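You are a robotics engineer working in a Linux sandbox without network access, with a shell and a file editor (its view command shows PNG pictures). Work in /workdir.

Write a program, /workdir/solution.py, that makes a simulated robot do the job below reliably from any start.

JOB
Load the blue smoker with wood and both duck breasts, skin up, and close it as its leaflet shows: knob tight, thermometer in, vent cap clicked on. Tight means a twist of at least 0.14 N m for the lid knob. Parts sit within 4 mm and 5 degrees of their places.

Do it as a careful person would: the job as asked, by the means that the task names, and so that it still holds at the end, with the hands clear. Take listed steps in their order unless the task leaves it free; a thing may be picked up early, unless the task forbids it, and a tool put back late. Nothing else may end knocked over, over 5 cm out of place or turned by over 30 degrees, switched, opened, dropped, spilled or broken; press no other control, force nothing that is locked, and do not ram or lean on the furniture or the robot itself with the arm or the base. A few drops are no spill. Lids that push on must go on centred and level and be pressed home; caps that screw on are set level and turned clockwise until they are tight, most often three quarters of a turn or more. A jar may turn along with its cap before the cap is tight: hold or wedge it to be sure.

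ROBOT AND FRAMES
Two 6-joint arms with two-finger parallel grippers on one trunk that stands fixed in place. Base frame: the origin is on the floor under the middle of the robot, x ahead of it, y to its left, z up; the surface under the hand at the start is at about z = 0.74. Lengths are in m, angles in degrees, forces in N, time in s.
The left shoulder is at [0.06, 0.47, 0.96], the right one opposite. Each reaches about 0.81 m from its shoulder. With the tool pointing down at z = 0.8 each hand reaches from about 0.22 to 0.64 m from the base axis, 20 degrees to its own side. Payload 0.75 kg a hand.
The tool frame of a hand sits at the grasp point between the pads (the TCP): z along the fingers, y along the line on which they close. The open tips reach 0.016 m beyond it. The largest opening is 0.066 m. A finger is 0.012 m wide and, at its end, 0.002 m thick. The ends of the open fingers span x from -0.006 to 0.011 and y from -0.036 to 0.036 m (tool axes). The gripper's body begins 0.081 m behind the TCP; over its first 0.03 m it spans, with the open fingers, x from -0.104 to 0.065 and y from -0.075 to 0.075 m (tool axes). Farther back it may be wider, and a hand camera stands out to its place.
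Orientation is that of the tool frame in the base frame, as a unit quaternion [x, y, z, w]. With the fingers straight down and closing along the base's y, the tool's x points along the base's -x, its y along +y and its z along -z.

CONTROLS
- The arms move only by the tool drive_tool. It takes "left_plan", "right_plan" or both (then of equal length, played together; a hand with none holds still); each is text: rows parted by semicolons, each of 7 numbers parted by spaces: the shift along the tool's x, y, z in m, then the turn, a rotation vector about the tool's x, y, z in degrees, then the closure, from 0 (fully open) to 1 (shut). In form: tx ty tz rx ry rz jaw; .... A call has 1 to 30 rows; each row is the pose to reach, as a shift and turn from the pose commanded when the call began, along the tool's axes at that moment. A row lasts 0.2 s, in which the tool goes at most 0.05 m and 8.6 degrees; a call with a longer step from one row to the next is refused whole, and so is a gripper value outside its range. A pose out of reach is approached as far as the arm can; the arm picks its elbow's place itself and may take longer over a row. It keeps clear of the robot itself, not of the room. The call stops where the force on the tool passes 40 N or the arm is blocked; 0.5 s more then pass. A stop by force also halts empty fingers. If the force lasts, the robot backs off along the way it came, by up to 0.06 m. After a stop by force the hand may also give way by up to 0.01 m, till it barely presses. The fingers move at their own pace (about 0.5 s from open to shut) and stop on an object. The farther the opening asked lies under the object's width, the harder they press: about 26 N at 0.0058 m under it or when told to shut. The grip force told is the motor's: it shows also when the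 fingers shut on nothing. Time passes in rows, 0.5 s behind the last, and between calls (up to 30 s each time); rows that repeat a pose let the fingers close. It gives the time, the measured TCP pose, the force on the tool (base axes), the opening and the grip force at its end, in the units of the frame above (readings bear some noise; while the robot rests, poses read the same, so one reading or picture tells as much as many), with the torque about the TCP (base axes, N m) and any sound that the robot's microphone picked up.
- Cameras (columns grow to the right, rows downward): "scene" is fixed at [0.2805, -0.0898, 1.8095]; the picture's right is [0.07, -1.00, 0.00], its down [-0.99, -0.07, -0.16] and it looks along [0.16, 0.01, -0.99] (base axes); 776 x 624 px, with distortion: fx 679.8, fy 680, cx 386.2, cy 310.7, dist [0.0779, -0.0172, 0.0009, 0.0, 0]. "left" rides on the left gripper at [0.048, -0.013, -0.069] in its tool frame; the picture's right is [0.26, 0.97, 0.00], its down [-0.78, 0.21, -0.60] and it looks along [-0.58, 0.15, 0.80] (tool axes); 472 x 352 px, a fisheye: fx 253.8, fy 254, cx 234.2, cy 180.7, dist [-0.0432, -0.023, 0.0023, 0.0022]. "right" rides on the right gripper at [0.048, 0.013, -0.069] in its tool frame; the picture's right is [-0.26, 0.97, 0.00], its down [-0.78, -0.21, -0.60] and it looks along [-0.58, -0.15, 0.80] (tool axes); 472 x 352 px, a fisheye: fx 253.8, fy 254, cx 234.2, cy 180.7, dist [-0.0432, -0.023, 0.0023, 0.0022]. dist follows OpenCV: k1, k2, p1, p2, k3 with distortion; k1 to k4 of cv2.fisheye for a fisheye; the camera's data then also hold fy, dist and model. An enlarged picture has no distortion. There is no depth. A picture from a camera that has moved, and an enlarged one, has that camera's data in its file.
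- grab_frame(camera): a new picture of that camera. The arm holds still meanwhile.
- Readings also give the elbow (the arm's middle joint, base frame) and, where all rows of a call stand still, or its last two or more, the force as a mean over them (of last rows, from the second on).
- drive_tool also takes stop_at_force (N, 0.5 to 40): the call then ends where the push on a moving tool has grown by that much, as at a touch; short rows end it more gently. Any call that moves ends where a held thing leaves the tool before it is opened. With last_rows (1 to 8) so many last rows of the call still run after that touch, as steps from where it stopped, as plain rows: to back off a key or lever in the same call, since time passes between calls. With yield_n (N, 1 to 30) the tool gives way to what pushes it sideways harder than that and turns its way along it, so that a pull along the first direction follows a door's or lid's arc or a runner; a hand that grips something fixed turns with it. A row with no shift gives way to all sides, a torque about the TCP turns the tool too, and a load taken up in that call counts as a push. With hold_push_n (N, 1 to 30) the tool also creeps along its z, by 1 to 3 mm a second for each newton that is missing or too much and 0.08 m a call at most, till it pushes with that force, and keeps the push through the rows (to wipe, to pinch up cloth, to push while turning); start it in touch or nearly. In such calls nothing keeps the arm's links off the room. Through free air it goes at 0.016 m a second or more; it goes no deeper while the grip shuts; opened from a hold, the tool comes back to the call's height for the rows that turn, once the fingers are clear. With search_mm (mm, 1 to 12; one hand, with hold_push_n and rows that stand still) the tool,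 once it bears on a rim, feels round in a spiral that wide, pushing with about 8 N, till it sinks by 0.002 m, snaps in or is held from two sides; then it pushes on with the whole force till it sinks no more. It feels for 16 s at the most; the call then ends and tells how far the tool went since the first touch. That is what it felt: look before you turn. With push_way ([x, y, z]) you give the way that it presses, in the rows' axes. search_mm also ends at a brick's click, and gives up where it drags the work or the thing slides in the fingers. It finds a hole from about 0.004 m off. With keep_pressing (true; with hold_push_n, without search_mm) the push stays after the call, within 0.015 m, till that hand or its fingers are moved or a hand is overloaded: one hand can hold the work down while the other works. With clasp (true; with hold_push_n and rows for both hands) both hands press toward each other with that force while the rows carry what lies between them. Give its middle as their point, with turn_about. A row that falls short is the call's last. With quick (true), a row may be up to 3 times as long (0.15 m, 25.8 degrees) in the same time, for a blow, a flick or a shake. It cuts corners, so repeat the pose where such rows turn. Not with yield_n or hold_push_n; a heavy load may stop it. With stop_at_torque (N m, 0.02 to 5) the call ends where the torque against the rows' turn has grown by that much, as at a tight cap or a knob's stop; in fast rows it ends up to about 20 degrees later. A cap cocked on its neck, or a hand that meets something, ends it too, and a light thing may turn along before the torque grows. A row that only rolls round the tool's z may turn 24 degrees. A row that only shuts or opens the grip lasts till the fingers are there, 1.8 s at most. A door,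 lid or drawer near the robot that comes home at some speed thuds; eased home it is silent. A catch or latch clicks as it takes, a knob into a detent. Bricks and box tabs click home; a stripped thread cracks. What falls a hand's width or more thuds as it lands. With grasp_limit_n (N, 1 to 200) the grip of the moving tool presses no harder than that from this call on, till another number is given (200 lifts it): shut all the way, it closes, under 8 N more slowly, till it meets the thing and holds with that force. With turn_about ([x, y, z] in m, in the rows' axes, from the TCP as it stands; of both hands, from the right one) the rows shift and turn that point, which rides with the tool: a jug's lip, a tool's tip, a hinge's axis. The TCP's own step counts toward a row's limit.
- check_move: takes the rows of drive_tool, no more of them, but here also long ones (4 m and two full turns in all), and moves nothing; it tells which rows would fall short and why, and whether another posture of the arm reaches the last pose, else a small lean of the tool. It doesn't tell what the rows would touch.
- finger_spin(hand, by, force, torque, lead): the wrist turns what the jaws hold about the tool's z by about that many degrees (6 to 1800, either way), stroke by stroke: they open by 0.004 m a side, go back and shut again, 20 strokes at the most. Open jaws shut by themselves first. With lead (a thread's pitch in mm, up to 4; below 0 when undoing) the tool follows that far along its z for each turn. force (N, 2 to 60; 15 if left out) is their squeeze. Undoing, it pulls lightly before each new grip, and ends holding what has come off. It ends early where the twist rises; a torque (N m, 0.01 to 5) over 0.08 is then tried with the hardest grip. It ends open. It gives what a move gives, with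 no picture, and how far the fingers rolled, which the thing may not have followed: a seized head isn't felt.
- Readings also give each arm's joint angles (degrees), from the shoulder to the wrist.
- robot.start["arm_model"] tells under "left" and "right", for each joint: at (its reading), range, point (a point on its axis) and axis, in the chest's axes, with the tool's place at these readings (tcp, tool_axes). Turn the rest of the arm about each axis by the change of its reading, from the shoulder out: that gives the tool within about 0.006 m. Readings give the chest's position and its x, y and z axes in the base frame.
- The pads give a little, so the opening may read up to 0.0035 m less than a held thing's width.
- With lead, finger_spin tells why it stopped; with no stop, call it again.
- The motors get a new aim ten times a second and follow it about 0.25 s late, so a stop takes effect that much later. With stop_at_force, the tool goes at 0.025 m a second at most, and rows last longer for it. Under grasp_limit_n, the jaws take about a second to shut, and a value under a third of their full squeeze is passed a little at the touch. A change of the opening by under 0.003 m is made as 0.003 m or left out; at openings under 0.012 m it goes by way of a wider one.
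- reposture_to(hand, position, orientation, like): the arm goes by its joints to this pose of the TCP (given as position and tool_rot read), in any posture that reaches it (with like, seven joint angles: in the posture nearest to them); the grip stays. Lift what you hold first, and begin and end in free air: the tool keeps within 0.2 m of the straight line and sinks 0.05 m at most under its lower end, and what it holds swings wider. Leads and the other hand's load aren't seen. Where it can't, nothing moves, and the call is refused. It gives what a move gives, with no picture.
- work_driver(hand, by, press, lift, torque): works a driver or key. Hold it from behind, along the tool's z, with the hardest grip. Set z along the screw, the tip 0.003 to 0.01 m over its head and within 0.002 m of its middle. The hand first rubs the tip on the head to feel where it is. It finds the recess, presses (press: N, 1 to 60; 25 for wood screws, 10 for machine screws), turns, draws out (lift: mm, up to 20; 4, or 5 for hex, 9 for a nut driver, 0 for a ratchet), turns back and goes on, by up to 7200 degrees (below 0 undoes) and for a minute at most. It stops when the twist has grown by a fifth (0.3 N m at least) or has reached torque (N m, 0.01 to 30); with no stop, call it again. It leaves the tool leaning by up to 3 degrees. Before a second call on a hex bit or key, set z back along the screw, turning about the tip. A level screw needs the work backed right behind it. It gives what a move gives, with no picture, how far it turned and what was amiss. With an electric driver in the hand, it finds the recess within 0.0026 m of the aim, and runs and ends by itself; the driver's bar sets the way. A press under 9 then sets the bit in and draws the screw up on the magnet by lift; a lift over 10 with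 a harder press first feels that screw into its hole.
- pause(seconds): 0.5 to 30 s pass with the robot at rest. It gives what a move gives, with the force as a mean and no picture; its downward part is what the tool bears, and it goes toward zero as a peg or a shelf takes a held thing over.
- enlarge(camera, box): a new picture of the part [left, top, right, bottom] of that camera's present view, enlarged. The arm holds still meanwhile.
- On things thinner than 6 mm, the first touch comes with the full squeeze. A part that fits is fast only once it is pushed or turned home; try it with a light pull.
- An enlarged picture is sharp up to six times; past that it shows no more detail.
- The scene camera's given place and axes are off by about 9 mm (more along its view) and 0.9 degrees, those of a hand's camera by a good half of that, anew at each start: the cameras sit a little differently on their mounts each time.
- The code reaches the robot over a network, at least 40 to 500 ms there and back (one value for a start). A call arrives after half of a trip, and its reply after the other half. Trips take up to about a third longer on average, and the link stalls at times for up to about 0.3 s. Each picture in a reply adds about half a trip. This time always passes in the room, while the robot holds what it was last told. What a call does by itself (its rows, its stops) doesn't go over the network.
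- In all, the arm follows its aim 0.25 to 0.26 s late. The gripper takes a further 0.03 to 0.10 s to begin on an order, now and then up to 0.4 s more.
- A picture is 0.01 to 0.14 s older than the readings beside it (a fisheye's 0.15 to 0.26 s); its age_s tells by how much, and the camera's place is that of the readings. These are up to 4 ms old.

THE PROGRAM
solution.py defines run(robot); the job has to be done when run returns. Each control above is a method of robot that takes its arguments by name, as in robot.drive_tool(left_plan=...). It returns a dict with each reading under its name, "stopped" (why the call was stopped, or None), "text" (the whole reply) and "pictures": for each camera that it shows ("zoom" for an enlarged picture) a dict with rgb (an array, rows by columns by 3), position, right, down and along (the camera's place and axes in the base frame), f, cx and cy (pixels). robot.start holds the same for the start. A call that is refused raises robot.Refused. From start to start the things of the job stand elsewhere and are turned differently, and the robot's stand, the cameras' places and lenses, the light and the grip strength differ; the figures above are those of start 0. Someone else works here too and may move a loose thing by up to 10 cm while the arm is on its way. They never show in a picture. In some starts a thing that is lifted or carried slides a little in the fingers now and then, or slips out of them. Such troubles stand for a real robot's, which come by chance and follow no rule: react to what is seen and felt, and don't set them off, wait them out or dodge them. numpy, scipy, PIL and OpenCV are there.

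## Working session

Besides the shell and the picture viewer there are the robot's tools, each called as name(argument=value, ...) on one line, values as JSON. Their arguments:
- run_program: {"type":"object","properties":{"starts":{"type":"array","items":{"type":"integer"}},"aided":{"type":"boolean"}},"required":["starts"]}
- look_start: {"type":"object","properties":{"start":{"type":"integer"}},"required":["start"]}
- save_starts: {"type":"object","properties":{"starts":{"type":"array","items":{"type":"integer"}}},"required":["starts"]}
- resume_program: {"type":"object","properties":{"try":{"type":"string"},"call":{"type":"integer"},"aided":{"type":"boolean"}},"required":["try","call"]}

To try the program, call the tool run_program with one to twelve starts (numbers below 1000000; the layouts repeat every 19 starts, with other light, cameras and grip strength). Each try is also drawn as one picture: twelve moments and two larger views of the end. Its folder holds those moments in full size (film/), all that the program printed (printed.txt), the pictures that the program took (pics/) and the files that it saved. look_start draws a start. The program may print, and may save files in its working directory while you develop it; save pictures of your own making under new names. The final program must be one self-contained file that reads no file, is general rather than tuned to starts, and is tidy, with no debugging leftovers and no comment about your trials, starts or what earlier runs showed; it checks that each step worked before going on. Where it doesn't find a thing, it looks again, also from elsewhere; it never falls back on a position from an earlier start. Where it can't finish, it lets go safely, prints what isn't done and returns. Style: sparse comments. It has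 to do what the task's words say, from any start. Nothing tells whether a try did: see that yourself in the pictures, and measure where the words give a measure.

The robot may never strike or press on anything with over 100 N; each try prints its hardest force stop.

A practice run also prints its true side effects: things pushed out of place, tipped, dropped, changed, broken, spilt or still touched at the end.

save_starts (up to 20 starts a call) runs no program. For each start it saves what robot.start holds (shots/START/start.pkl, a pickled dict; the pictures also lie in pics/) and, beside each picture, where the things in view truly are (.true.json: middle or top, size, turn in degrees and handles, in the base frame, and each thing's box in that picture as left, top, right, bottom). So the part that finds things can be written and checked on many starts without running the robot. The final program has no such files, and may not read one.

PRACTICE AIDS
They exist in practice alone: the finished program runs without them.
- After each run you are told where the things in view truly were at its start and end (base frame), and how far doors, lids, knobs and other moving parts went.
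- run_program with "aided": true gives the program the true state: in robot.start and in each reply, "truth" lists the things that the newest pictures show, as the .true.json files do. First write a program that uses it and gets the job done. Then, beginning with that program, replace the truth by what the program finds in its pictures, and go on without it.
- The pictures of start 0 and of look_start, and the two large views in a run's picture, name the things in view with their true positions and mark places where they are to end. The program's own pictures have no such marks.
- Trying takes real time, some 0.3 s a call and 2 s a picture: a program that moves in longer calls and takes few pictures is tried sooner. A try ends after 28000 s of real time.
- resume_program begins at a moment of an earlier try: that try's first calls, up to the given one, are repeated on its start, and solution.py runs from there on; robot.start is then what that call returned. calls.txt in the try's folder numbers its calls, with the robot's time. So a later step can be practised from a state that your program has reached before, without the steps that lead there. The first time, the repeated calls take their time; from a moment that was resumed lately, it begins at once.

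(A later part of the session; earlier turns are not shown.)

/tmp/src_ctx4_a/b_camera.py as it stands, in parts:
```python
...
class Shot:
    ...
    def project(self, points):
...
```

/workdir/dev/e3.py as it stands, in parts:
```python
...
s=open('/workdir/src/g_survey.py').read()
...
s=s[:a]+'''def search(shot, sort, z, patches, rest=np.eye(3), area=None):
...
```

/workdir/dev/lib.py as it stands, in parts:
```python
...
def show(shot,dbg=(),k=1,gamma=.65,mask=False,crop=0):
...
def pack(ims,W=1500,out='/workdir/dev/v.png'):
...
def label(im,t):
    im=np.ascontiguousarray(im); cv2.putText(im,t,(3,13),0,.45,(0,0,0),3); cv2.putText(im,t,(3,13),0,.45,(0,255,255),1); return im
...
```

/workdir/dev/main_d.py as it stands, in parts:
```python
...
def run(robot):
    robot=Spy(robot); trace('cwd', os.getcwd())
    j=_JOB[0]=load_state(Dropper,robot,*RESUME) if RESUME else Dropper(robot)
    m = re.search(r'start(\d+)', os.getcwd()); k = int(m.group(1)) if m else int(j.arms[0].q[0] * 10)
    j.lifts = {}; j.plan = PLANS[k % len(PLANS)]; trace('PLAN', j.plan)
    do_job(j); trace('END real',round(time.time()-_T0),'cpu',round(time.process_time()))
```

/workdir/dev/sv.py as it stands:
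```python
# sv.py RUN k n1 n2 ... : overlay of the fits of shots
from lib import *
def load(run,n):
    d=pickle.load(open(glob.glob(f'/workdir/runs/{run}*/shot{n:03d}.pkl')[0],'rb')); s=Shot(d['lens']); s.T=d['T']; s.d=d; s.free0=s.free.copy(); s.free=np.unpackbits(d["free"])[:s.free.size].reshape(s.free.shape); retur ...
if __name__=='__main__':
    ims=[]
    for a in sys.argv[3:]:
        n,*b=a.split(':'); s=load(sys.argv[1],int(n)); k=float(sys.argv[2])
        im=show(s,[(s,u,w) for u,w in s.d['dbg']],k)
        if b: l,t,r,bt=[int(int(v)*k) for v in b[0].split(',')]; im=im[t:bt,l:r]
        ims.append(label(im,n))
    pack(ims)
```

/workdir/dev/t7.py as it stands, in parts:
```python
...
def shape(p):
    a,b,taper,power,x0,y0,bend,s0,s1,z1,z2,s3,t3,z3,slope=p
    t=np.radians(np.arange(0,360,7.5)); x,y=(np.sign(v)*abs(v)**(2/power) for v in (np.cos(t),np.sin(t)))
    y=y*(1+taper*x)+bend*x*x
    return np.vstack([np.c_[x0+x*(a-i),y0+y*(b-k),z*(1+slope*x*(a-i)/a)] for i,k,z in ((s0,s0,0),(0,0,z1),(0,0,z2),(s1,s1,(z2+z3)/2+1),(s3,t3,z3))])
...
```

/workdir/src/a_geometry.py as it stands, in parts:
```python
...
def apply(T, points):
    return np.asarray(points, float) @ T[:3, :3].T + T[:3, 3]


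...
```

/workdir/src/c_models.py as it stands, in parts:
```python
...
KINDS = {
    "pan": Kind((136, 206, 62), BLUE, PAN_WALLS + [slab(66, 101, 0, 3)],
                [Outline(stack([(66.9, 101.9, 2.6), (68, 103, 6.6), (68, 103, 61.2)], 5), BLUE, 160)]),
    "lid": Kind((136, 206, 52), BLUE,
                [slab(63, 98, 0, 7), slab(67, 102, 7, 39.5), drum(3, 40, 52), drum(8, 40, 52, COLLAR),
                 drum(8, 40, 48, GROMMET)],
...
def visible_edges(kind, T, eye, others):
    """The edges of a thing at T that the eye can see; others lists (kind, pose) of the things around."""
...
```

run_program(starts=[20,21,28,33], aided=true)

```text
start 20: the program ran to its end; ended at 988 s after 638 calls; force stops 0; side effects: none; picture: runs/032_start20/film.png
truly, at the start (base frame, m): smoker pan middle [0.591, 0.065, 0.771], turned -91.0 degrees; cherry wood block middle [0.47, -0.051, 0.748], turned 79.0 degrees; cherry wood block middle [0.352, -0.181, 0.748], turned 134.0 degrees; cherry wood block middle [0.369, -0.258, 0.748], turned -73.0 degrees; drip guard middle [0.602, -0.086, 0.758], turned -89.0 degrees; wire smoker grid middle [0.544, -0.238, 0.755], turned -87.0 degrees; cured duck breast middle [0.424, 0.248, 0.761], turned -104.0 degrees; cured duck breast middle [0.395, 0.107, 0.761], turned -100.0 degrees; smoker lid middle [0.589, 0.232, 0.766], turned -89.0 degrees; lid thermometer middle [0.398, -0.06, 0.772], turned -85.0 degrees; lid knob middle [0.295, -0.261, 0.754], turned 142.0 degrees; vent cap middle [0.402, -0.1, 0.788], turned 95.0 degrees; thermometer stand middle [0.4, -0.078, 0.76], turned -85.0 degrees; narrow meat board middle [0.409, 0.178, 0.744], turned -102.0 degrees; smoked duck chunk middle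 [0.449, -0.374, 0.762], turned 99.0 degrees; smoked duck chunk middle [0.523, -0.374, 0.762], turned 90.0 degrees
truly, at the end (base frame, m): smoker pan middle [0.294, -0.06, 0.771], turned -90.0 degrees; drip guard middle [0.294, -0.06, 0.762], turned -90.0 degrees; wire smoker grid middle [0.294, -0.06, 0.801], turned 90.0 degrees; cured duck breast middle [0.424, 0.248, 0.761], turned -104.0 degrees; cured duck breast middle [0.389, 0.108, 0.761], turned -100.0 degrees; smoker lid middle [0.589, 0.232, 0.766], turned -89.0 degrees; lid thermometer middle [0.259, -0.346, 0.772], turned -91.0 degrees; lid knob middle [0.295, -0.261, 0.754], turned 142.0 degrees; vent cap middle [0.258, -0.386, 0.788], turned 89.0 degrees; thermometer stand middle [0.259, -0.364, 0.76], turned -91.0 degrees
Setback: forced drop of the block.
The block is 3.4 mm and 0.4 degrees off its place.
Setback: the duck is not where it was.
Setback: the duck is not where it was.
Setback: the duck is not where it was.
Setback: the duck is not where it was.
Setback: the duck is not where it was.
Setback: the left arm stopped: stopped in row 4 (left hand): the held thing left the tool; the commanded pose is now the measured one.
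Not done: put in the duck, put in the duck, put in the lid, put in the knob, put in the cap, put in the thermometer, tighten the knob, click the cap on, put the stand back.

start 21: the program ran to its end; ended at 1270 s after 884 calls; force stops 0; side effects: none; picture: runs/032_start21/film.png
truly, at the start (base frame, m): smoker pan middle [0.603, 0.077, 0.771], turned -92.0 degrees; cherry wood block middle [0.347, -0.001, 0.748], turned 99.0 degrees; cherry wood block middle [0.378, -0.324, 0.748], turned -120.0 degrees; cherry wood block middle [0.277, -0.161, 0.748], turned 34.0 degrees; drip guard middle [0.57, -0.08, 0.758], turned -86.0 degrees; wire smoker grid middle [0.528, -0.241, 0.755], turned -82.0 degrees; cured duck breast middle [0.432, 0.269, 0.761], turned -92.0 degrees; cured duck breast middle [0.431, 0.125, 0.761], turned -88.0 degrees; smoker lid middle [0.6, 0.255, 0.766], turned 90.0 degrees; lid thermometer middle [0.406, -0.068, 0.772], turned -60.0 degrees; lid knob middle [0.298, -0.283, 0.754], turned 64.0 degrees; vent cap middle [0.427, -0.103, 0.788], turned 120.0 degrees; thermometer stand middle [0.416, -0.084, 0.76], turned -60.0 degrees; narrow meat board middle [0.432, 0.197, 0.744], turned -90.0 degrees; smoked duck chunk middle [0.449, -0.374, 0.762], turned 99.0 degrees; smoked duck chunk middle [0.523, -0.374, 0.762], turned 90.0 degrees
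truly, at the end (base frame, m): smoker pan middle [0.299, -0.038, 0.771], turned -90.0 degrees; smoker lid middle [0.298, -0.038, 0.821], turned -90.0 degrees; lid thermometer middle [0.365, -0.163, 0.772], turned -110.0 degrees; lid knob middle [0.298, -0.038, 0.849], turned -45.0 degrees; vent cap middle [0.374, -0.201, 0.788], turned 109.0 degrees; thermometer stand middle [0.366, -0.181, 0.76], turned -90.0 degrees
Setback: the right arm stopped: stopped in row 3 (right hand): the held thing left the tool; the commanded pose is now the measured one.
Setback: forced drop of the guard.
Setback: forced drop of the grid.
Setback: forced drop of the lid.
Setback: the cap is not where it was.
Setback: the cap is not where it was.
Setback: the cap is not where it was.
Setback: the cap is not where it was.
Setback: the cap is not where it was.
Setback: the cap is not where it was.
Not done: put in the cap, put in the thermometer, click the cap on, put the stand back.

start 28: the program ran to its end; ended at 918 s after 584 calls; force stops 0; side effects: none; picture: runs/032_start28/film.png
truly, at the start (base frame, m): smoker pan middle [0.587, 0.174, 0.771], turned -95.0 degrees; cherry wood block middle [0.433, -0.103, 0.748], turned 140.0 degrees; cherry wood block middle [0.326, 0.055, 0.748], turned 137.0 degrees; cherry wood block middle [0.339, -0.156, 0.748], turned -48.0 degrees; drip guard middle [0.582, -0.001, 0.758], turned -90.0 degrees; wire smoker grid middle [0.589, -0.149, 0.755], turned -91.0 degrees; cured duck breast middle [0.401, 0.362, 0.761], turned -106.0 degrees; cured duck breast middle [0.367, 0.222, 0.761], turned -102.0 degrees; smoker lid middle [0.605, 0.365, 0.766], turned -92.0 degrees; lid thermometer middle [0.431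, 0.082, 0.772], turned -86.0 degrees; lid knob middle [0.287, -0.075, 0.754], turned -60.0 degrees; vent cap middle [0.434, 0.043, 0.788], turned 94.0 degrees; thermometer stand middle [0.432, 0.064, 0.76], turned -86.0 degrees; smoked duck chunk middle [0.449, -0.274, 0.762], turned 99.0 degrees; narrow meat board middle [0.384, 0.292, 0.744], turned -104.0 degrees; smoked duck chunk middle [0.523, -0.274, 0.762], turned 90.0 degrees
truly, at the end (base frame, m): smoker pan middle [0.296, 0.001, 0.771], turned -91.0 degrees; cherry wood block middle [0.295, -0.001, 0.752], turned 90.0 degrees; cherry wood block middle [0.352, 0.0, 0.752], turned 89.0 degrees; drip guard middle [0.295, 0.001, 0.762], turned -90.0 degrees; wire smoker grid middle [0.59, -0.148, 0.755], turned -91.0 degrees; cured duck breast middle [0.401, 0.362, 0.761], turned -106.0 degrees; cured duck breast middle [0.367, 0.222, 0.761], turned -102.0 degrees; smoker lid middle [0.605, 0.365, 0.766], turned -92.0 degrees; lid thermometer middle [0.264, 0.228, 0.772], turned -90.0 degrees; lid knob middle [0.242, -0.135, 0.754], turned -60.0 degrees; vent cap middle [0.264, 0.188, 0.788], turned 89.0 degrees; smoked duck chunk middle [0.597, -0.274, 0.762], turned -102.0 degrees; smoked duck chunk middle [0.523, -0.274, 0.762], turned 90.0 degrees; narrow walnut board middle [0.56, -0.3, 0.745], turned -90.0 degrees; smoked duck chunk middle [0.56, -0.326, 0.762], turned 84.0 degrees; smoked duck chunk middle [0.634, -0.326, 0.762], turned 87.0 degrees
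Setback: forced drop of the knob.
Setback: forced drop of the block.
Setback: the right arm stopped: out of reach.
Setback: the grid is not seen in the hand.
Setback: the right arm cannot reach [ 591. -158.  905.].
Setback: the right arm cannot reach [ 591. -158.  905.].
Setback: the right arm cannot reach [ 591. -158.  905.].
Setback: the right arm cannot reach [ 591. -158.  905.].
Setback: the right arm cannot reach [ 591. -158.  905.].
Not done: put in the grid, put in the duck, put in the duck, put in the lid, put in the knob, put in the cap, put in the thermometer, tighten the knob, click the cap on, put the stand back.

start 33: the program ran to its end; ended at 2277 s after 1743 calls; force stops 0; side effects: sm block tipped; picture: runs/032_start33/film.png
truly, at the start (base frame, m): smoker pan middle [0.603, 0.168, 0.771], turned -93.0 degrees; cherry wood block middle [0.355, -0.147, 0.748], turned 88.0 degrees; cherry wood block middle [0.433, -0.037, 0.748], turned -65.0 degrees; cherry wood block middle [0.329, -0.257, 0.748], turned -77.0 degrees; drip guard middle [0.585, 0.006, 0.758], turned -95.0 degrees; wire smoker grid middle [0.57, -0.152, 0.755], turned -86.0 degrees; cured duck breast middle [0.399, 0.337, 0.761], turned -106.0 degrees; cured duck breast middle [0.365, 0.197, 0.761], turned -102.0 degrees; smoker lid middle [0.587, 0.355, 0.766], turned -92.0 degrees; lid thermometer middle [0.39, 0.077, 0.772], turned -61.0 degrees; lid knob middle [0.276, -0.031, 0.754], turned 84.0 degrees; vent cap middle [0.409, 0.042, 0.788], turned 119.0 degrees; narrow meat board middle [0.382, 0.267, 0.744], turned -104.0 degrees; thermometer stand middle [0.399, 0.062, 0.76], turned -61.0 degrees; smoked duck chunk middle [0.523, -0.274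, 0.762], turned 90.0 degrees; smoked duck chunk middle [0.597, -0.274, 0.762], turned -102.0 degrees
truly, at the end (base frame, m): smoker pan middle [0.301, 0.001, 0.771], turned -90.0 degrees; drip guard middle [0.302, 0.001, 0.762], turned -90.0 degrees; smoker lid middle [0.301, 0.001, 0.821], turned -90.0 degrees; lid thermometer middle [0.243, 0.24, 0.761], turned -96.0 degrees; lid knob middle [0.301, 0.001, 0.849], turned -17.0 degrees; vent cap middle [0.249, 0.128, 0.752], turned -121.0 degrees; thermometer stand middle [0.259, 0.221, 0.762], turned -90.0 degrees; narrow meat board middle [0.382, 0.267, 0.744], turned -104.0 degrees
Setback: forced drop of the stand.
Setback: there is no room for the stand.
Setback: the guard is not where it was.
Setback: forced drop of the guard.
Setback: forced drop of the grid.
Setback: forced drop of the lid.
Setback: no hand can bring the cap.
Setback: no hand can bring the cap.
Setback: no hand can bring the cap.
Setback: no hand can bring the cap.
Setback: no hand can bring the cap.
Setback: no hand can bring the cap.
Not done: put in the cap, put in the thermometer, click the cap on, put the stand back.
```

```bash
cd /workdir/runs; head -2 032_start20/trace.txt | cut -c1-200; for d in 032_start20 032_start21; do echo == $d; grep -n -E "GRASP|!!!|FORCED|END" $d/trace.txt | sed -E 's/ +/ /g' | cut -c1-120 | tail -22; done
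```

```text
0 cwd /workdir/runs/032_start20
0 PLAN {'block': (1, 0.5), 'duck': (0, 0.5), 'knob': (0, 0.4), 'cap': (0, 0.3), 'thermometer': (0, 0.3)}
== 032_start20
765:250 FORCED DROP block [ 359.3 -160.2 814.4]
768:252 !!! forced drop of the block
884:279 GRASP block 1 right (87, 10, 8) [ 354.6 -182. 739.8]
1015:323 GRASP block 1 right (-93, 0, 8) [348.8 -63.7 743.3]
1098:351 GRASP block 3 left (-3, 10, 8) [306. 87.3 740. ]
1257:397 GRASP block 2 right (177, 15, 8) [ 441.1 -185.8 739.9]
1370:431 GRASP block 2 right (87, 5, 8) [ 379.8 -199.3 740. ]
1510:475 GRASP guard right (90, 0, 10) [ 305.6 -500. 740.1]
1653:523 GRASP grid right (0, 0, 10) [ 545.9 -240.9 740.2]
1784:569 GRASP duck 2 left (0, 15, 8) [393.5 107.1 768.7]
1810:576 !!! the duck is not where it was
1830:580 GRASP duck 2 left (-179, 20, 8) [391.8 109.6 765.9]
1844:585 !!! the duck is not where it was
1864:589 GRASP duck 2 left (180, 15, 8) [391.7 109.6 765.9]
1878:594 !!! the duck is not where it was
1898:598 GRASP duck 2 left (-180, 15, 8) [391.7 109.6 765.9]
1912:603 !!! the duck is not where it was
1932:607 GRASP duck 2 left (1, 20, 8) [391.7 109.6 765.9]
1958:614 !!! the duck is not where it was
1978:618 GRASP duck 2 left (0, 15, 8) [391.4 110.2 765.3]
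2025:633 !!! the left arm stopped: stopped in row 4 (left hand): the held thing left the tool; the commanded pose is now
2032:638 END real 842 cpu 91
== 032_start21
1814:518 GRASP grid right (180, 10, 10) [ 442.1 -151.8 771.7]
2014:585 GRASP duck 2 left (0, 10, 8) [431.7 268.6 748. ]
2171:630 GRASP duck 1 left (0, 0, 8) [430.1 124.8 748. ]
2303:672 GRASP lid left (135, 15, 10) [598.4 256.1 740. ]
2345:691 FORCED DROP lid [493.8 163.7 855.6]
2348:693 !!! forced drop of the lid
2381:700 GRASP lid left (-90, 10, 10) [502.1 137.9 744.3]
2505:744 GRASP knob right (0, 0, 8) [ 295.9 -283.2 740.3]
2635:788 GRASP knob right (15, 0, 8) [296.6 -35.5 837.1]
2720:832 GRASP cap right (150, 0, 8) [ 604.6 -372.1 740. ]
2734:837 !!! the cap is not where it was
2750:841 GRASP cap right (-120, 0, 8) [ 604.7 -372.2 740. ]
2762:846 !!! the cap is not where it was
2778:850 GRASP cap right (135, 0, 8) [ 604.8 -372.2 740. ]
2793:855 !!! the cap is not where it was
2809:859 GRASP cap right (-105, 0, 8) [ 604.7 -372.2 740. ]
2821:864 !!! the cap is not where it was
2837:868 GRASP cap right (120, 0, 8) [ 604.8 -372.2 740. ]
2851:873 !!! the cap is not where it was
2867:877 GRASP cap right (-90, 0, 8) [ 604.7 -372.2 740. ]
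2878:882 !!! the cap is not where it was
2882:884 END real 1160 cpu 112
```

View /workdir/runs/032_start20/film.png

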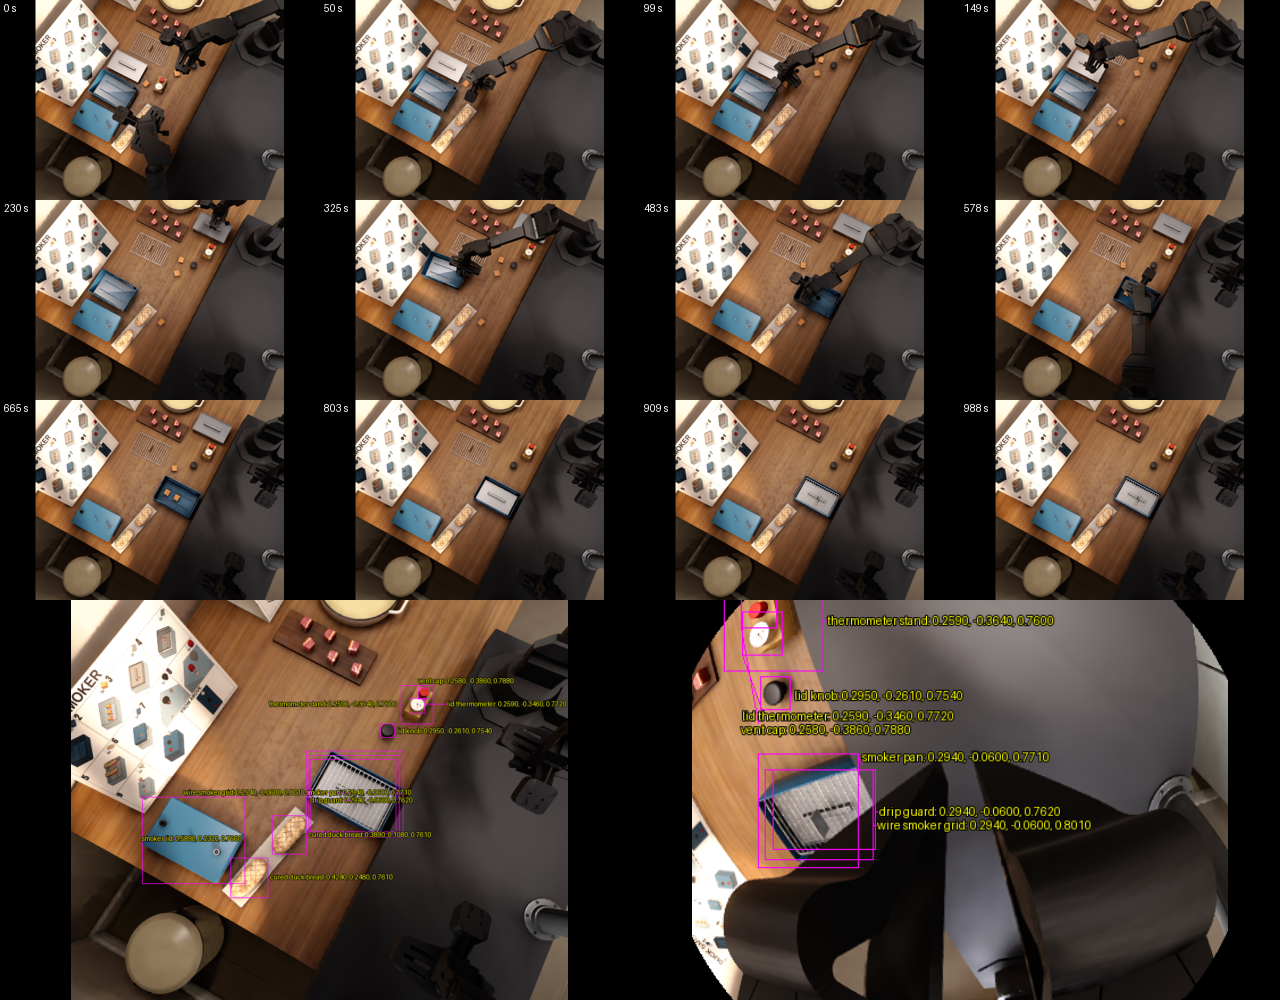

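```bash
cd /workdir/runs && grep -n -E "duck" 032_start20/trace.txt | sed -E 's/ +/ /g' | cut -c1-190 | awk 'NR<=16'; echo ...; grep -n -E "FIND|   as" 032_start20/trace.txt | sed -E 's/ +/ /g' | cut -c1-190 | tail -32
```

```text
2:0 PLAN {'block': (1, 0.5), 'duck': (0, 0.5), 'knob': (0, 0.4), 'cap': (0, 0.3), 'thermometer': (0, 0.3)}
36:9 FIND duck 1 on_board [(0.67, array([402., 92.]), 0), (0.6, array([428., 234.]), 0), (0.46, array([400., 128.]), 0), (0.43, array([412., 198.]), 0)]
38:10 fit duck 1 ok 0.72 68 [-2.8 0.3 4.2 -0. 0. 3.4] sd [5.9 5.9 8.1 0.6 0.6 4.3]
41:11 fit duck 1 BAD 0.18 15 [-0.4 8.4 -1.4 -0. -0. -1.9] sd [5.9 5.9 8.1 0.6 0.6 4.3]
43:11 AUDIT duck 1 vs world err [ 4.8 -15. -0.1] yaw 0.3 tilt est 0.0 true 0 
44:11 FIND duck 2 on_board [(0.59, array([428., 234.]), 0), (0.42, array([412., 198.]), 0), (0.3, array([422., 158.]), 0), (0.22, array([406., 80.]), 0)]
46:12 fit duck 2 ok 0.56 51 [ 0.3 -0.7 0.2 0. -0. -0.5] sd [5.9 5.9 8.1 0.6 0.6 4.3]
49:13 fit duck 2 BAD 0.12 12 [ 3.7 1.7 1.6 0. -0. -8.1] sd [5.9 5.9 8.1 0.6 0.6 4.3]
52:14 fit duck 2 BAD 0.16 7 [-2.3 0.3 -0.6 0.9 -0.5 -3.4] sd [5.9 5.8 9. 7. 7. 4.3]
54:14 fit duck 2 BAD 0.15 7 [-2.5 3.5 0.2 -0.1 -0.5 0.1] sd [5.9 5.8 9.1 7. 7. 4.3]
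56:14 fit duck 2 BAD 0.14 9 [-4.4 -1.9 -0.3 1.9 -4.2 -4.4] sd [5.9 5.8 8.9 7. 7. 4.3]
59:15 fit duck 2 ok 0.68 62 [ -4.7 11. -16.2 2.7 2.5 -3.1] sd [5.9 5.9 8.9 7. 7. 4.3]
62:15 fit duck 2 BAD 0.24 21 [-6.4 6.3 1.1 -1.5 -1.2 1.4] sd [5.9 5.9 8.9 7. 7. 4.3]
64:15 FIND duck 2 None [(0.59, array([432., 234.]), 0), (0.46, array([ 534., -444.]), 0), (0.42, array([456., 70.]), 0), (0.42, array([412., 198.]), 0)]
66:16 fit duck 2 ok 0.58 51 [-2.8 -0.2 1.6 0. -0. -0.4] sd [6. 5.9 8.1 0.6 0.6 4.3]
69:17 fit duck 2 BAD 0.36 24 [-1.1 3.6 2.3 -0. -0. -1.5] sd [6.2 7.6 8.2 0.6 0.6 4.3]
...
87:21 as 0 [ 362. -196. 739.9] None True 0.91 -> [ 359.2 -196.5 739.9] 0
89:21 FIND block 2 None [(0.63, array([ 376., -274.]), 0), (0.5, array([478., -66.]), 0), (0.24, array([ 458., -396.]), 0), (0.22, array([ 350., -282.]), 0)]
93:22 as 0 [ 376. -274. 739.9] None True 0.85 -> [ 374.8 -274.2 739.9] 0
97:23 as 0 [ 350. -282. 739.9] None True 0.0 -> [ 350. -282. 739.9] 0
99:23 FIND block 3 None [(0.5, array([478., -66.]), 0), (0.24, array([ 458., -396.]), 0), (0.22, array([ 500., -452.]), 0), (0.2, array([ 572., -450.]), 0)]
103:24 as 0 [478. -66. 739.9] None True 0.89 -> [476.2 -66. 739.9] 0
776:258 FIND block 2 near [(0.62, array([ 442., -186.]), 0), (0.54, array([ 471.6, -194. ]), 90), (0.54, array([ 486., -194.]), 0), (0.53, array([ 494.3, -197.5]), 90), (0.53, array([ 444.9,
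780:259 as 0 [ 442. -186. 739.9] None True 0.63 -> [ 441.5 -186.3 739.9] 0
784:260 as 90 [ 471.3 -193.5 755.4] None True 0.44 -> [ 473.2 -190.4 755.4] 91
788:261 as 0 [ 485.7 -193.5 741.3] None True 0.0 -> [ 485.7 -193.5 741.3] 0
792:262 as 90 [ 494. -197. 757.4] None True 0.4 -> [ 501.8 -195.9 757.5] 91
796:263 as 90 [ 444.9 -193.9 756. ] None True 0.41 -> [ 445. -192.3 756. ] 90
800:264 as 0 [ 297.8 -252.3 767.2] None False 0.37 -> [ 296.6 -253. 767.3] 3
803:264 as 0 [ 298. -264. 739.9] None False -0.04 -> [ 298. -264. 739.9] 0
806:264 as 0 [ 297.9 -256. 767.3] None False -0.04 -> [ 297.9 -256. 767.3] 0
810:265 as 90 [ 459.8 -192.4 757.4] None True 0.0 -> [ 459.8 -192.4 757.4] 90
814:266 as 90 [ 484.1 -224.9 757.4] None True 0.0 -> [ 484.1 -224.9 757.4] 90
818:267 as 90 [ 428.1 -186.9 754. ] None True 0.43 -> [ 428.1 -188.6 754. ] 90
819:267 FIND block 2 None [(0.36, array([ 438., -184.]), 0), (0.24, array([ 452., -384.]), 0), (0.22, array([ 494., -438.]), 0), (0.22, array([ 420., -134.]), 0)]
823:268 as 0 [ 438. -184. 739.9] None True 0.58 -> [ 441.4 -186.4 739.9] 0
827:269 as 0 [ 452. -384. 739.9] None True 0.45 -> [ 451.2 -386.6 739.9] 0
831:270 as 0 [ 494. -438. 739.9] None True 0.52 -> [ 490.3 -438.9 739.9] 0
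835:271 as 0 [ 420. -134. 739.9] None True 0.0 -> [ 420. -134. 739.9] 0
836:271 FIND block 2 None [(0.52, array([ 484.7, -438.2]), 90), (0.51, array([ 443.8, -389.3]), 90), (0.51, array([ 571.9, -436.9]), 90), (0.51, array([ 486.7, -440.2]), 90), (0.5, array([ 4
840:272 as 90 [ 484.7 -438.2 756. ] None True 0.5 -> [ 485.3 -433.5 755.9] 90
844:273 as 90 [ 443.8 -389.3 756. ] None True 0.44 -> [ 447.5 -393.9 756.1] 90
848:274 as 90 [ 571.9 -436.9 756. ] None True 0.43 -> [ 575. -438.2 756.1] 90
852:275 as 90 [ 486.7 -440.2 754. ] None True 0.46 -> [ 481.3 -435.1 753.9] 90
856:276 as 90 [ 443.8 -391.3 754. ] None True 0.0 -> [ 443.8 -391.3 754. ] 90
860:277 as 90 [ 428.1 -186.9 754. ] None True 0.43 -> [ 427.1 -186.6 754. ] 90
864:278 as 90 [ 534.3 -379.5 756. ] None True 0.5 -> [ 535.8 -377.6 756. ] 88
868:279 as 90 [ 547.7 -430.5 754. ] None True 0.6 -> [ 549.6 -432. 754. ] 90
```

```bash
cd /workdir/runs && grep -n -E "FIND (cap|therm|stand)|!!!|GRASP stand" 032_start21/trace.txt | sed -E 's/ +/ /g' | cut -c1-230 | head -24; n=$(grep -n "FIND cap" 032_start21/trace.txt | head -1 | cut -d: -f1); sed -n "$((n-14)),$((n+22))p" 032_start21/trace.txt | sed -E 's/ +/ /g' | cut -c1-170
```

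```text
16:5 FIND stand None [(0.54, array([414., -88.]), 0), (0.26, array([ 448., -116.]), 0), (0.17, array([446., -84.]), 0)]
101:23 GRASP stand right (0, 0, 8) [409.4 -89.8 740. ]
153:41 !!! the right arm stopped: stopped in row 3 (right hand): the held thing left the tool; the commanded pose is now the measured one
161:47 FIND stand near [(0.59, array([ 394., -128.]), 0), (0.58, array([ 500., -220.]), 0), (0.57, array([ 466., -224.]), 0), (0.47, array([ 458., -260.]), 0)]
182:49 FIND cap near [(0.85, array([ 406., -156.]), 0), (0.82, array([ 411.4, -160.2]), 90), (0.79, array([ 406., -156.]), 180), (0.25, array([ 378.6, -162.2]), 90), (0.17, array([356. , -97.5]), 90), (0.16, array([ 388., -156.]),
202:54 GRASP stand right (180, 0, 8) [ 392.6 -130.5 740. ]
1137:358 !!! forced drop of the guard
1164:366 FIND cap near []
1165:366 FIND cap None [(0.36, array([ 484., -434.]), 0), (0.34, array([ 598., -378.]), 0), (0.33, array([ 574., -432.]), 0), (0.32, array([ 650., -434.]), 0)]
1178:370 FIND cap None [(0.42, array([ 488.4, -433.5]), 90), (0.4, array([ 602. , -378.9]), 90), (0.39, array([ 493.5, -426.5]), 90), (0.37, array([ 486., -436.]), 180), (0.36, array([ 435.5, -385.5]), 90), (0.35, array([ 598., -3
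1210:381 FIND cap near [(0.16, array([ 433.4, -331.8]), 90)]
1213:381 FIND cap None [(0.28, array([ 602., -382.]), 0), (0.22, array([ 524., -380.]), 0), (0.22, array([ 642., -436.]), 0), (0.21, array([ 564., -426.]), 0)]
1222:381 FIND cap None [(0.3, array([ 590. , -375.1]), 90), (0.28, array([ 604., -382.]), 180), (0.27, array([ 524.9, -368. ]), 90), (0.24, array([ 552. , -419.1]), 90), (0.23, array([ 628.6, -427.8]), 90), (0.21, array([ 566., -4
1386:427 FIND cap near [(0.41, array([ 490.4, -433.5]), 90), (0.39, array([ 604. , -378.9]), 90), (0.38, array([ 580.5, -432. ]), 90), (0.38, array([ 486., -436.]), 180), (0.37, array([ 492., -436.]), 0), (0.36, array([ 656.5, -43
1414:436 FIND cap None [(0.37, array([ 492., -436.]), 0), (0.35, array([ 574., -432.]), 0), (0.34, array([ 598., -378.]), 0), (0.34, array([ 650., -434.]), 0)]
1427:440 FIND cap None [(0.41, array([ 490.4, -433.5]), 90), (0.4, array([ 604. , -378.9]), 90), (0.38, array([ 486., -436.]), 180), (0.37, array([ 580.5, -432. ]), 90), (0.36, array([ 656.5, -434. ]), 90), (0.34, array([ 598., -3
1458:451 FIND cap near [(0.3, array([ 562. , -434.9]), 90), (0.3, array([ 582.5, -363.5]), 90), (0.29, array([ 625.5, -430.5]), 90), (0.25, array([ 522. , -380.9]), 90), (0.25, array([ 596., -372.]), 180), (0.23, array([ 596., -37
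1477:451 FIND cap None [(0.23, array([ 594., -372.]), 0), (0.22, array([ 570., -426.]), 0), (0.21, array([ 634., -434.]), 0), (0.2, array([ 652., -426.]), 0)]
1486:451 FIND cap None [(0.3, array([ 562. , -434.9]), 90), (0.3, array([ 582.5, -363.5]), 90), (0.29, array([ 623.5, -434. ]), 90), (0.25, array([ 522. , -380.9]), 90), (0.25, array([ 596., -372.]), 180), (0.22, array([ 552., -43
1511:455 FIND cap near [(0.35, array([ 490.5, -431.5]), 90), (0.29, array([ 482., -430.]), 180), (0.29, array([ 482., -430.]), 0), (0.24, array([ 492.4, -444.5]), 90), (0.22, array([ 486., -448.]), 0), (0.19, array([ 505.5, -387.5
1601:480 !!! forced drop of the grid
1635:488 FIND cap near [(0.42, array([ 490.4, -433.5]), 90), (0.41, array([ 604. , -378.9]), 90), (0.38, array([ 486., -436.]), 180), (0.37, array([ 484., -434.]), 0), (0.36, array([ 580.5, -432. ]), 90), (0.36, array([ 549.5, -43
1663:497 FIND cap None [(0.36, array([ 484., -434.]), 0), (0.35, array([ 574., -432.]), 0), (0.34, array([ 598., -378.]), 0), (0.34, array([ 650., -432.]), 0)]
1676:501 FIND cap None [(0.41, array([ 490.4, -433.5]), 90), (0.4, array([ 604. , -378.9]), 90), (0.38, array([ 486., -436.]), 180), (0.36, array([ 580.5, -432. ]), 90), (0.35, array([ 549.5, -439.5]), 90), (0.35, array([ 598., -3
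48 fit stand BAD 0.8 89 [-0.1 0.2 0.5 -0. 0. -0. ] sd [1.9 0.6 5.1 0.3 0.3 0.4]
48 fit guard BAD 0.73 122 [ 0. -0.1 0.7 0. 0. 0. ] sd [1.2 0.4 2.3 0.2 0.2 0.2]
48 fit grid BAD 0.86 244 [ 0.4 -0. -0.7 0. 0. 0. ] sd [1.1 0.5 2.3 0.2 0.2 0.2]
48 fit board BAD 0.98 140 [ 0.2 0.2 -0.2 0. 0. -0. ] sd [0.8 0.5 1.8 0.2 0.2 0.1]
48 fit duck 1 BAD 0.74 60 [-1.1 0. 2.9 -0. 0. 0. ] sd [ 4.3 1.5 10.6 0.6 0.6 0.8]
48 fit duck 2 BAD 0.79 64 [-1.3 -0.1 2.6 0. -0. -0.1] sd [ 4.3 2.4 10.6 0.6 0.6 0.8]
48 fit knob BAD 0.98 60 [ 0.3 0.1 -0.3 -0.1 0.2 0. ] sd [ 3.3 2.4 11.1 0.6 0.6 4.6]
48 fit block 1 BAD 0.96 72 [ 0.3 0.1 -0.3 -0.1 0. 0. ] sd [ 4.4 3.1 12.4 0.6 0.6 1.1]
48 fit block 2 BAD 0.65 49 [ 0. 0.2 0.3 -0.1 0. 0. ] sd [ 3.4 1.6 12.4 0.6 0.6 1. ]
48 fit block 3 BAD 0.85 64 [-0.2 0.2 0.8 -0.1 0. 0.1] sd [ 4.1 0.4 12.4 0.6 0.6 1. ]
48 fit thermometer BAD 0.94 82 [-0.2 0.9 0.3 -0.4 -0.1 0. ] sd [ 4.1 1.4 11. 0.8 0.8 2.1]
48 fit cap BAD 0.14 7 [ 0.1 -0. -0.3 0. -0. -0. ] sd [ 6.1 2. 16. 1. 1. 2.2]
49 zoom #29
49 fit cap BAD 0.07 2 [-0.3 0. 0.6 0. 0. -0. ] sd [ 6.1 2. 16. 1. 1. 2.2]
49 FIND cap near [(0.85, array([ 406., -156.]), 0), (0.82, array([ 411.4, -160.2]), 90), (0.79, array([ 406., -156.]), 180), (0.25, array([ 378.6, -162.2]), 90), (0.17, a
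50 zoom #30
50 fit cap ok 1.0 50 [-2.8 -1.2 0.6 -0. 0. -1.4] sd [ 7.1 4.1 16. 0.8 0.8 12.4]
50 as 0 [ 406. -156. 780.] stand True 1.06 -> [ 403.4 -157.3 780. ] 0
50 fit cap ok 1.0 50 [-2.8 -1.2 0.5 -0. 0. -1.2] sd [ 7.1 4.1 16. 0.8 0.8 12.4]
50 as 0 [ 406. -156. 780.] None True 1.0 -> [ 403.4 -157.3 780. ] 0
51 zoom #31
51 fit cap ok 0.44 21 [-0. 0. -0.5 -0. 0. 9.9] sd [ 7.2 4.1 15.9 2.2 2.2 12.4]
51 as 90 [ 411.3 -160.2 792. ] None True 0.44 -> [ 411.1 -160.1 792. ] 90
52 zoom #32
52 fit cap ok 0.67 50 [-2.5 -1.3 -1.9 -0. 0.2 -1.5] sd [ 7.1 4.1 15.8 2.2 2.2 12.4]
52 as 180 [ 406. -156. 797.] None True 0.77 -> [ 402.8 -157.1 796.9] 180
53 zoom #33
53 fit cap BAD 0.26 19 [10.2 3.4 6.6 -0. -0.4 -6.8] sd [ 6.8 4.1 16.4 7.1 7.1 12.4]
53 as 90 [ 378.6 -162.2 792. ] None False -0.04 -> [ 378.6 -162.2 792. ] 90
54 zoom #34
54 fit cap BAD 0.14 9 [-6. -3.9 2. -4.5 4.4 -0.6] sd [ 6.9 4.1 16.3 7.1 7.1 12.4]
54 as 180 [ 388. -156. 797.] None False 0.06 -> [ 388. -156. 797.] 180
54 AUDIT cap vs world err [ 1.4 -3.3 0.5] yaw 55.6 tilt est 0.0 true 0 
54 STATE [('block', 'pan', 56, 3.3)]
54 GRASP stand right (180, 0, 8) [ 392.6 -130.5 740. ]
55 jump right [ 391.6 -128. 915. ] q [ 45.6 27.1 79. 1.9 73.7 -66. ] miss [ 0.1 -0.3 0.2 -0.2 -0.3 0.2] 
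56 play right 3 dev [ 0.2 0.3 0.9 -0.1 -0.1 0.4] F [-11.5 -9.5 -1.5] w 65.7 {'grasp_limit_n': 200} 
```

```bash
cd /workdir/runs && sed -n 1130,1165p 032_start21/trace.txt | sed -E 's/ +/ /g' | cut -c1-150; echo; sed -n 862,886p 032_start20/trace.txt | sed -E 's/ +/ /g' | cut -c1-150
```

```text
355 play right 12 dev [ 0. 1.5 0.8 -0. -0.2 0. ] F [-1.6 0.4 -9.7] w 11.5 {} 
355 miss [ 0.1 -0.8 -0.5 -0.1 0.1 -0.3] q [-0.1 0.2 -0.1 -0.1 0. 0.2] way [1 1 1 1 0 0]
356 play right 19 dev [-0.1 -0.1 1. -0. -0. -0.4] F [-9. -8. -4.] w 11.2 {} 
356 miss [-1.3 -0.1 1.2 0.1 0.1 0.2] q [ 0. -0.3 0.1 0.1 0.2 -0.3] way [0 0 1 0 0 0]
356 FORCED DROP guard [ 308. -270.8 853.3]
357 play right 3 dev [-0.1 -0. 0.9 -0. 0.1 -0.4] F [-4.2 -3.2 -1.6] w 19.2 {'grasp_limit_n': 200} 
358 play right 5 dev [-0.1 -0.1 0.9 -0.2 0.1 -0.3] F [1.8 0. 0.7] w 0.0 {'grasp_limit_n': 200} 
358 !!! forced drop of the guard
359 play right 5 dev [-0.1 -0.1 1. -0.2 0. -0.3] F [ 1.7 -0.1 -0.2] w 0.0 {'grasp_limit_n': 200} 
360 play right 5 dev [-0.1 -0.1 1. -0.2 0. -0.3] F [ 0.9 -0.1 0.3] w 0.0 {'grasp_limit_n': 200} 
361 play right 3 dev [-0.1 -0.1 0.9 -0.2 0.1 -0.3] F [-4.6 -2.9 -1.6] w 18.9 {'grasp_limit_n': 200} 
362 jump right [ 50. -200. 1030.] q [ 91.5 -16.4 113. 1.9 83. -0.9] miss [-0. 0.2 -0.1 -0.1 -0.1 0.3] 
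363 SURVEY #119
363 FIND guard near [(0.7, array([ 332., -268.]), 0), (0.32, array([ 400., -248.]), 0), (0.28, array([ 286., -322.]), 0), (0.26, array([ 434., -308.])
364 zoom #120
364 fit guard ok 0.8 125 [ 0.7 1.3 3. 7.3 -6.4 1.5] sd [7.7 7.7 4.6 7. 7. 3.3]
364 as 0 [ 332. -268. 740.] None False 0.76 -> [ 333. -266.9 742.3] 10
364 fit guard ok 0.8 125 [ 0.7 1.3 3. 7.3 -6.4 1.5] sd [7.7 7.7 4.6 7. 7. 3.3]
364 as 0 [ 332. -268. 740.] None False 0.76 -> [ 333. -266.9 742.3] 10
364 fit guard ok 0.7 113 [-9.3 9. -3.6 -7.6 -7.1 2.4] sd [7.7 7.7 4.6 7. 7. 3.3]
364 as 21 [ 330.4 -266.9 780.1] None False 0.66 -> [ 321. -257.8 777. ] 15
364 AUDIT guard vs world err [ 3.9 -4.3 -16.5] yaw -1.5 tilt est 9.7 true 13 
364 fit lid BAD 0.92 195 [-0.3 0.3 0.8 0. -0. -0. ] sd [1.1 0.5 2.1 0.1 0.1 0.1]
364 fit pan BAD 0.64 102 [ 0.5 0.4 -1.4 -0. 0. -0. ] sd [0.7 0.4 2.1 0.2 0.2 0.2]
364 fit stand BAD 0.48 40 [-0.2 0.2 0.7 -0. 0. -0. ] sd [1.7 0.8 5. 0.3 0.3 0.3]
365 zoom #121
365 fit stand ok 0.59 49 [-0.6 0.5 1.4 -0.1 -0. -0. ] sd [1.7 0.8 5. 0.3 0.3 0.3]
365 fit guard BAD 0.85 134 [-0.7 0.4 2.1 -0. -0.1 -0. ] sd [1.2 1. 3.6 0.7 0.5 0.4]
365 fit grid BAD 0.88 237 [ 0.2 0.1 -0.4 0. 0. 0. ] sd [1. 0.5 2.1 0.1 0.1 0.1]
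365 fit board BAD 0.98 140 [ 0.1 0.1 -0.1 0. 0. -0. ] sd [0.7 0.4 1.6 0.1 0.1 0.1]
365 fit duck 1 BAD 0.74 60 [-1. 0.2 2.5 -0. -0. 0. ] sd [ 4.3 1.4 10.6 0.6 0.6 0.8]
365 fit duck 2 BAD 0.79 64 [-1.6 -0.1 3.1 0. -0. -0.1] sd [ 4.3 2.3 10.6 0.6 0.6 0.8]
365 fit thermometer BAD 0.75 65 [-0.9 0.5 3.2 -0.2 0.3 0. ] sd [ 3.8 1.5 11. 0.7 0.7 2.1]
366 zoom #122
366 FIND cap near []
366 FIND cap None [(0.36, array([ 484., -434.]), 0), (0.34, array([ 598., -378.]), 0), (0.33, array([ 574., -432.]), 0), (0.32, array([ 650., -434.]),

278 fit block 2 BAD 0.35 28 [ 2.7 2.3 1.2 -1.2 1.4 12.5] sd [4.4 6.4 9.3 2.1 2.1 9.8]
278 fit block 2 ok 0.5 39 [ 1.1 2.6 1.5 -0.7 1.8 9.5] sd [4.4 6.4 9.3 2.1 2.1 9.8]
278 as 90 [ 534.3 -379.5 756. ] None True 0.5 -> [ 535.8 -377.6 756. ] 88
279 zoom #104
279 fit block 2 ok 0.57 46 [ 2. -0.7 0.4 0.2 1.9 5. ] sd [4.5 6.8 9.4 2.1 2.1 9.8]
279 fit block 2 ok 0.6 47 [ 1.9 -1.3 0.4 -0.9 0.1 2.8] sd [4.5 6.8 9.4 2.1 2.1 9.8]
279 as 90 [ 547.7 -430.5 754. ] None True 0.6 -> [ 549.6 -432. 754. ] 90
279 AUDIT block 2 vs world err [ 1.5 -3.3 -3.6] yaw -0.4 tilt est 0.0 true 12 
279 fit lid BAD 0.75 160 [-0.3 -0.1 1.4 0. -0. -0. ] sd [0.6 0.4 1.7 0.2 0.2 0.1]
279 fit pan BAD 0.59 94 [ 0.4 1. -0.1 -0. 0. -0.1] sd [0.7 0.9 1.7 0.2 0.2 0.3]
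279 fit stand BAD 0.91 100 [ 0.4 0.7 1.4 -0.1 0. -0.1] sd [0.5 2.1 3.9 0.3 0.3 0.5]
279 fit guard BAD 0.79 129 [ 0.2 -0.3 1.4 -0.1 0. -0. ] sd [0.7 1.3 2. 0.2 0.2 0.3]
279 fit grid BAD 0.85 230 [ 0.2 -0.1 -0.1 -0. -0. 0. ] sd [0.5 0.7 1.7 0.2 0.2 0.1]
279 fit board BAD 0.98 140 [ 0.1 0.1 -0.1 0. 0. 0. ] sd [0.4 0.4 1.4 0.1 0.2 0.1]
279 fit duck 2 BAD 0.9 79 [ 0.6 -0. -2.4 0.7 -0.3 0.2] sd [1.6 1.3 8.7 4.7 4.8 1. ]
279 fit knob BAD 0.98 60 [ 0.2 -0.7 -1.6 0. 0.1 0.1] sd [0.4 3.6 8.4 0.6 0.6 4.5]
279 fit block 1 BAD 0.75 56 [ 0.1 -0.1 -0.1 -0. 0.1 -0. ] sd [0.7 3.2 9.5 0.6 0.6 0.8]
279 fit block 2 BAD 0.67 50 [ 0.1 0. -0. -0. 0. -0.1] sd [1.5 3.3 9.5 0.6 0.6 1.1]
279 fit block 3 BAD 0.95 71 [ 0.7 -0.3 -1.2 -0. 0.1 -0.1] sd [0.6 0.9 9.5 0.7 0.7 1.1]
279 fit thermometer BAD 0.84 70 [ 0.3 0.6 1.2 -0.1 0.3 -0. ] sd [0.7 4.3 8.4 0.7 0.8 2.1]
279 fit cap BAD 0.77 39 [ 0. -1. -1.7 0. 0.1 0. ] sd [ 0.6 6.9 12.1 1. 1. 2. ]
279 STATE [('block', 'pan', 56, 3.3)]
279 GRASP block 1 right (87, 10, 8) [ 354.6 -182. 739.8]
280 jump right [ 354.5 -182. 915. ] q [ 44.5 10.1 106.5 0.4 54.3 4.9] miss [ 0.2 -0.1 0. -0.3 0. 0.4] 
281 play right 3 dev [ 0.3 0.3 0.6 -0.1 0.3 0.4] F [-2.2 -1.8 0. ] w 65.9 {'grasp_limit_n': 200} 
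```

```bash
cd /workdir/dev && grep -n -E "SURVEY" ../runs/032_start21/trace.txt | awk -F: '$1>1130 && $1<1900' | head; grep -n -E "SURVEY" ../runs/032_start20/trace.txt | awk -F: '$1>760 && $1<900'; grep -n -E "SURVEY|!!!|FORCED|GRASP" ../runs/032_start33/trace.txt | sed -E 's/ +/ /g' | cut -c1-110 | head -40
```

```text
1142:363 SURVEY #119
1374:426 SURVEY #151
1608:486 SURVEY #182
775:258 SURVEY #83
5:3 SURVEY #1
132:31 GRASP stand left (0, 0, 8) [393.8 58.8 740. ]
186:50 FORCED DROP stand [335. 123.5 800.2]
189:52 !!! forced drop of the stand
196:58 SURVEY #35
420:97 !!! there is no room for the stand
421:98 SURVEY #69
619:129 GRASP stand left (0, 5, 8) [300.8 109. 740. ]
715:164 SURVEY #102
965:199 GRASP cap left (180, 145, 7) [249.8 62.2 757. ]
1030:227 SURVEY #135
1341:292 GRASP knob right (0, 0, 8) [274.6 -33.2 740. ]
1420:321 SURVEY #199
1618:352 GRASP block 2 right (87, 10, 8) [430.2 -41.1 739.9]
1695:381 SURVEY #232
1855:412 GRASP guard left (91, 45, 10) [583.5 0.1 740.1]
1875:419 !!! the guard is not where it was
1879:422 SURVEY #261
2046:455 GRASP guard right (89, 35, 10) [534.1 -18.3 740. ]
2124:489 SURVEY #296
2286:520 GRASP pan left (91, 35, 8) [602. 163.2 739.7]
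2337:545 SURVEY #327
2499:576 GRASP pan left (-1, 25, 7) [577.3 -2.5 740. ]
2551:600 SURVEY #358
2717:631 GRASP pan left (0, 20, 7) [340.8 2.9 739.9]
2765:654 SURVEY #389
2931:685 GRASP block 1 right (87, 5, 8) [ 349.4 -151.4 739.7]
3031:722 SURVEY #424
3203:755 GRASP block 2 right (-3, 0, 8) [ 423.8 -125.3 739.9]
3304:791 SURVEY #462
3474:823 GRASP block 3 right (87, 0, 8) [ 320.8 -261.2 739.9]
3591:865 SURVEY #499
3764:897 GRASP guard right (-90, 0, 10) [ 307.5 -422.9 740. ]
3807:915 FORCED DROP guard [ 300.6 -221.8 853.5]
3810:917 !!! forced drop of the guard
3815:922 SURVEY #531
3996:955 GRASP guard right (90, 0, 10) [ 301.7 -217.3 748. ]
4157:1011 SURVEY #577
4372:1048 GRASP grid right (0, 20, 10) [ 563.8 -159.3 740.7]
4417:1066 FORCED DROP grid [441.2 -84.4 816.1]
```

```bash
cd /workdir/dev && cat > ov.py <<'E'
# ov.py RUN:n[:x,y,half] ... : crop of a shot around a table point, with believed poses drawn
from lib import *
from sv import load
ims=[]
for a in sys.argv[1:]:
    run,n,*b=a.split(':'); s=load(run,int(n)); im=show(s,(),1,.8); k=1; off=np.zeros(2)
    if b:
        x,y,h=map(int,b[0].split(',')); c=s.project([x,y,760]); r=h*s.lens['f']/norm(s.T[:3,3]-[x,y,760]); k=240/r; off=c-r
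        im=cv2.warpAffine(im,np.array([[k,0,-off[0]*k],[0,k,-off[1]*k]]),(480,480),flags=cv2.INTER_CUBIC)
    else:
        k=480/im.shape[1]; im=cv2.resize(im,None,fx=k,fy=k,interpolation=cv2.INTER_AREA)
    for name,(sort,T,p) in s.d['state'].items():
        for u in s.project(apply(T,visible_edges(KINDS[sort],T,s.T[:3,3],[])[:,:3])): cv2.circle(im,tuple(np.clip((u-off)*k,-999,9999).astype(int).tolist()),0,(0,255,0),-1)
    ims.append(label(im,run[4:]+':'+n))
pack(ims)
E
python3 ov.py 032_start21:119:350,-220,150 032_start20:83:430,-200,120 032_start20:1:400,170,160 032_start33:35:300,100,130 032_start33:102:280,130,130 032_start33:531:290,-200,130; sed -n 196,262p ../runs/032_start33/trace.txt | grep -E "FIND|   as|AUDIT" | sed -E 's/ +/ /g' | cut -c1-170
```

```text
58 FIND stand near [(0.64, array([302., 108.]), 0), (0.54, array([356., 186.]), 0), (0.48, array([368., 236.]), 0), (0.47, array([352., 158.]), 0)]
59 as 0 [302. 108. 740.] None True 0.75 -> [300.5 106.4 740. ] 0
59 AUDIT stand vs world err [ 1.5 -2.6 -2. ] yaw 0.2 tilt est 0.0 true 90 
61 FIND thermometer near [(0.63, array([392.6, 229. ]), 90), (0.63, array([370.6, 137. ]), 90), (0.57, array([262. , 59.7]), 68), (0.57, array([240.9, 65.3]), 90), (0.56,
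62 as 90 [388.8 225.9 785.9] None False 0.42 -> [388.9 225.9 785.9] 96
63 as 90 [370.3 136.9 765.9] None False -0.04 -> [370.3 136.9 765.9] 90
64 as 68 [262.4 59.7 741.9] None False -0.04 -> [262.4 59.7 741.9] 68
65 as 90 [241.3 65.3 758. ] None True 0.0 -> [241.3 65.3 758. ] 90
66 as 90 [295.8 124.3 798. ] None False -0.04 -> [295.8 124.3 798. ] 90
67 as 180 [262.4 104.1 792.4] None False 0.06 -> [262.4 104.1 792.4] 180
68 as 68 [296.1 125.3 781.9] None False -0.04 -> [296.1 125.3 781.9] 68
69 as 0 [254.4 104.1 740. ] None True 0.0 -> [254.4 104.1 740. ] 0
70 as 68 [331.3 145.3 764.8] None False 0.44 -> [330.2 149.7 764.8] 80
70 FIND thermometer None [(0.42, array([252., 102.]), 0), (0.42, array([ 442., -272.]), 0), (0.4, array([ 430., -470.]), 0), (0.31, array([ 428., -516.]), 0)]
71 as 0 [252. 102. 740.] None True 0.0 -> [252. 102. 740.] 0
72 as 0 [ 442. -272. 740.] None True 0.0 -> [ 442. -272. 740.] 0
73 as 0 [ 430. -470. 740.] None True 0.0 -> [ 430. -470. 740.] 0
74 as 0 [ 428. -516. 740.] None True 0.0 -> [ 428. -516. 740.] 0
74 FIND thermometer None [(0.69, array([ 458.3, -511.2]), 68), (0.58, array([ 383. , -477.9]), 68), (0.58, array([ 399.4, -452.4]), 68), (0.57, array([298.7, 125.1]), 90)
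75 as 68 [ 458.3 -511.2 741.9] None True 0.42 -> [ 453.8 -510.2 741.8] 68
```

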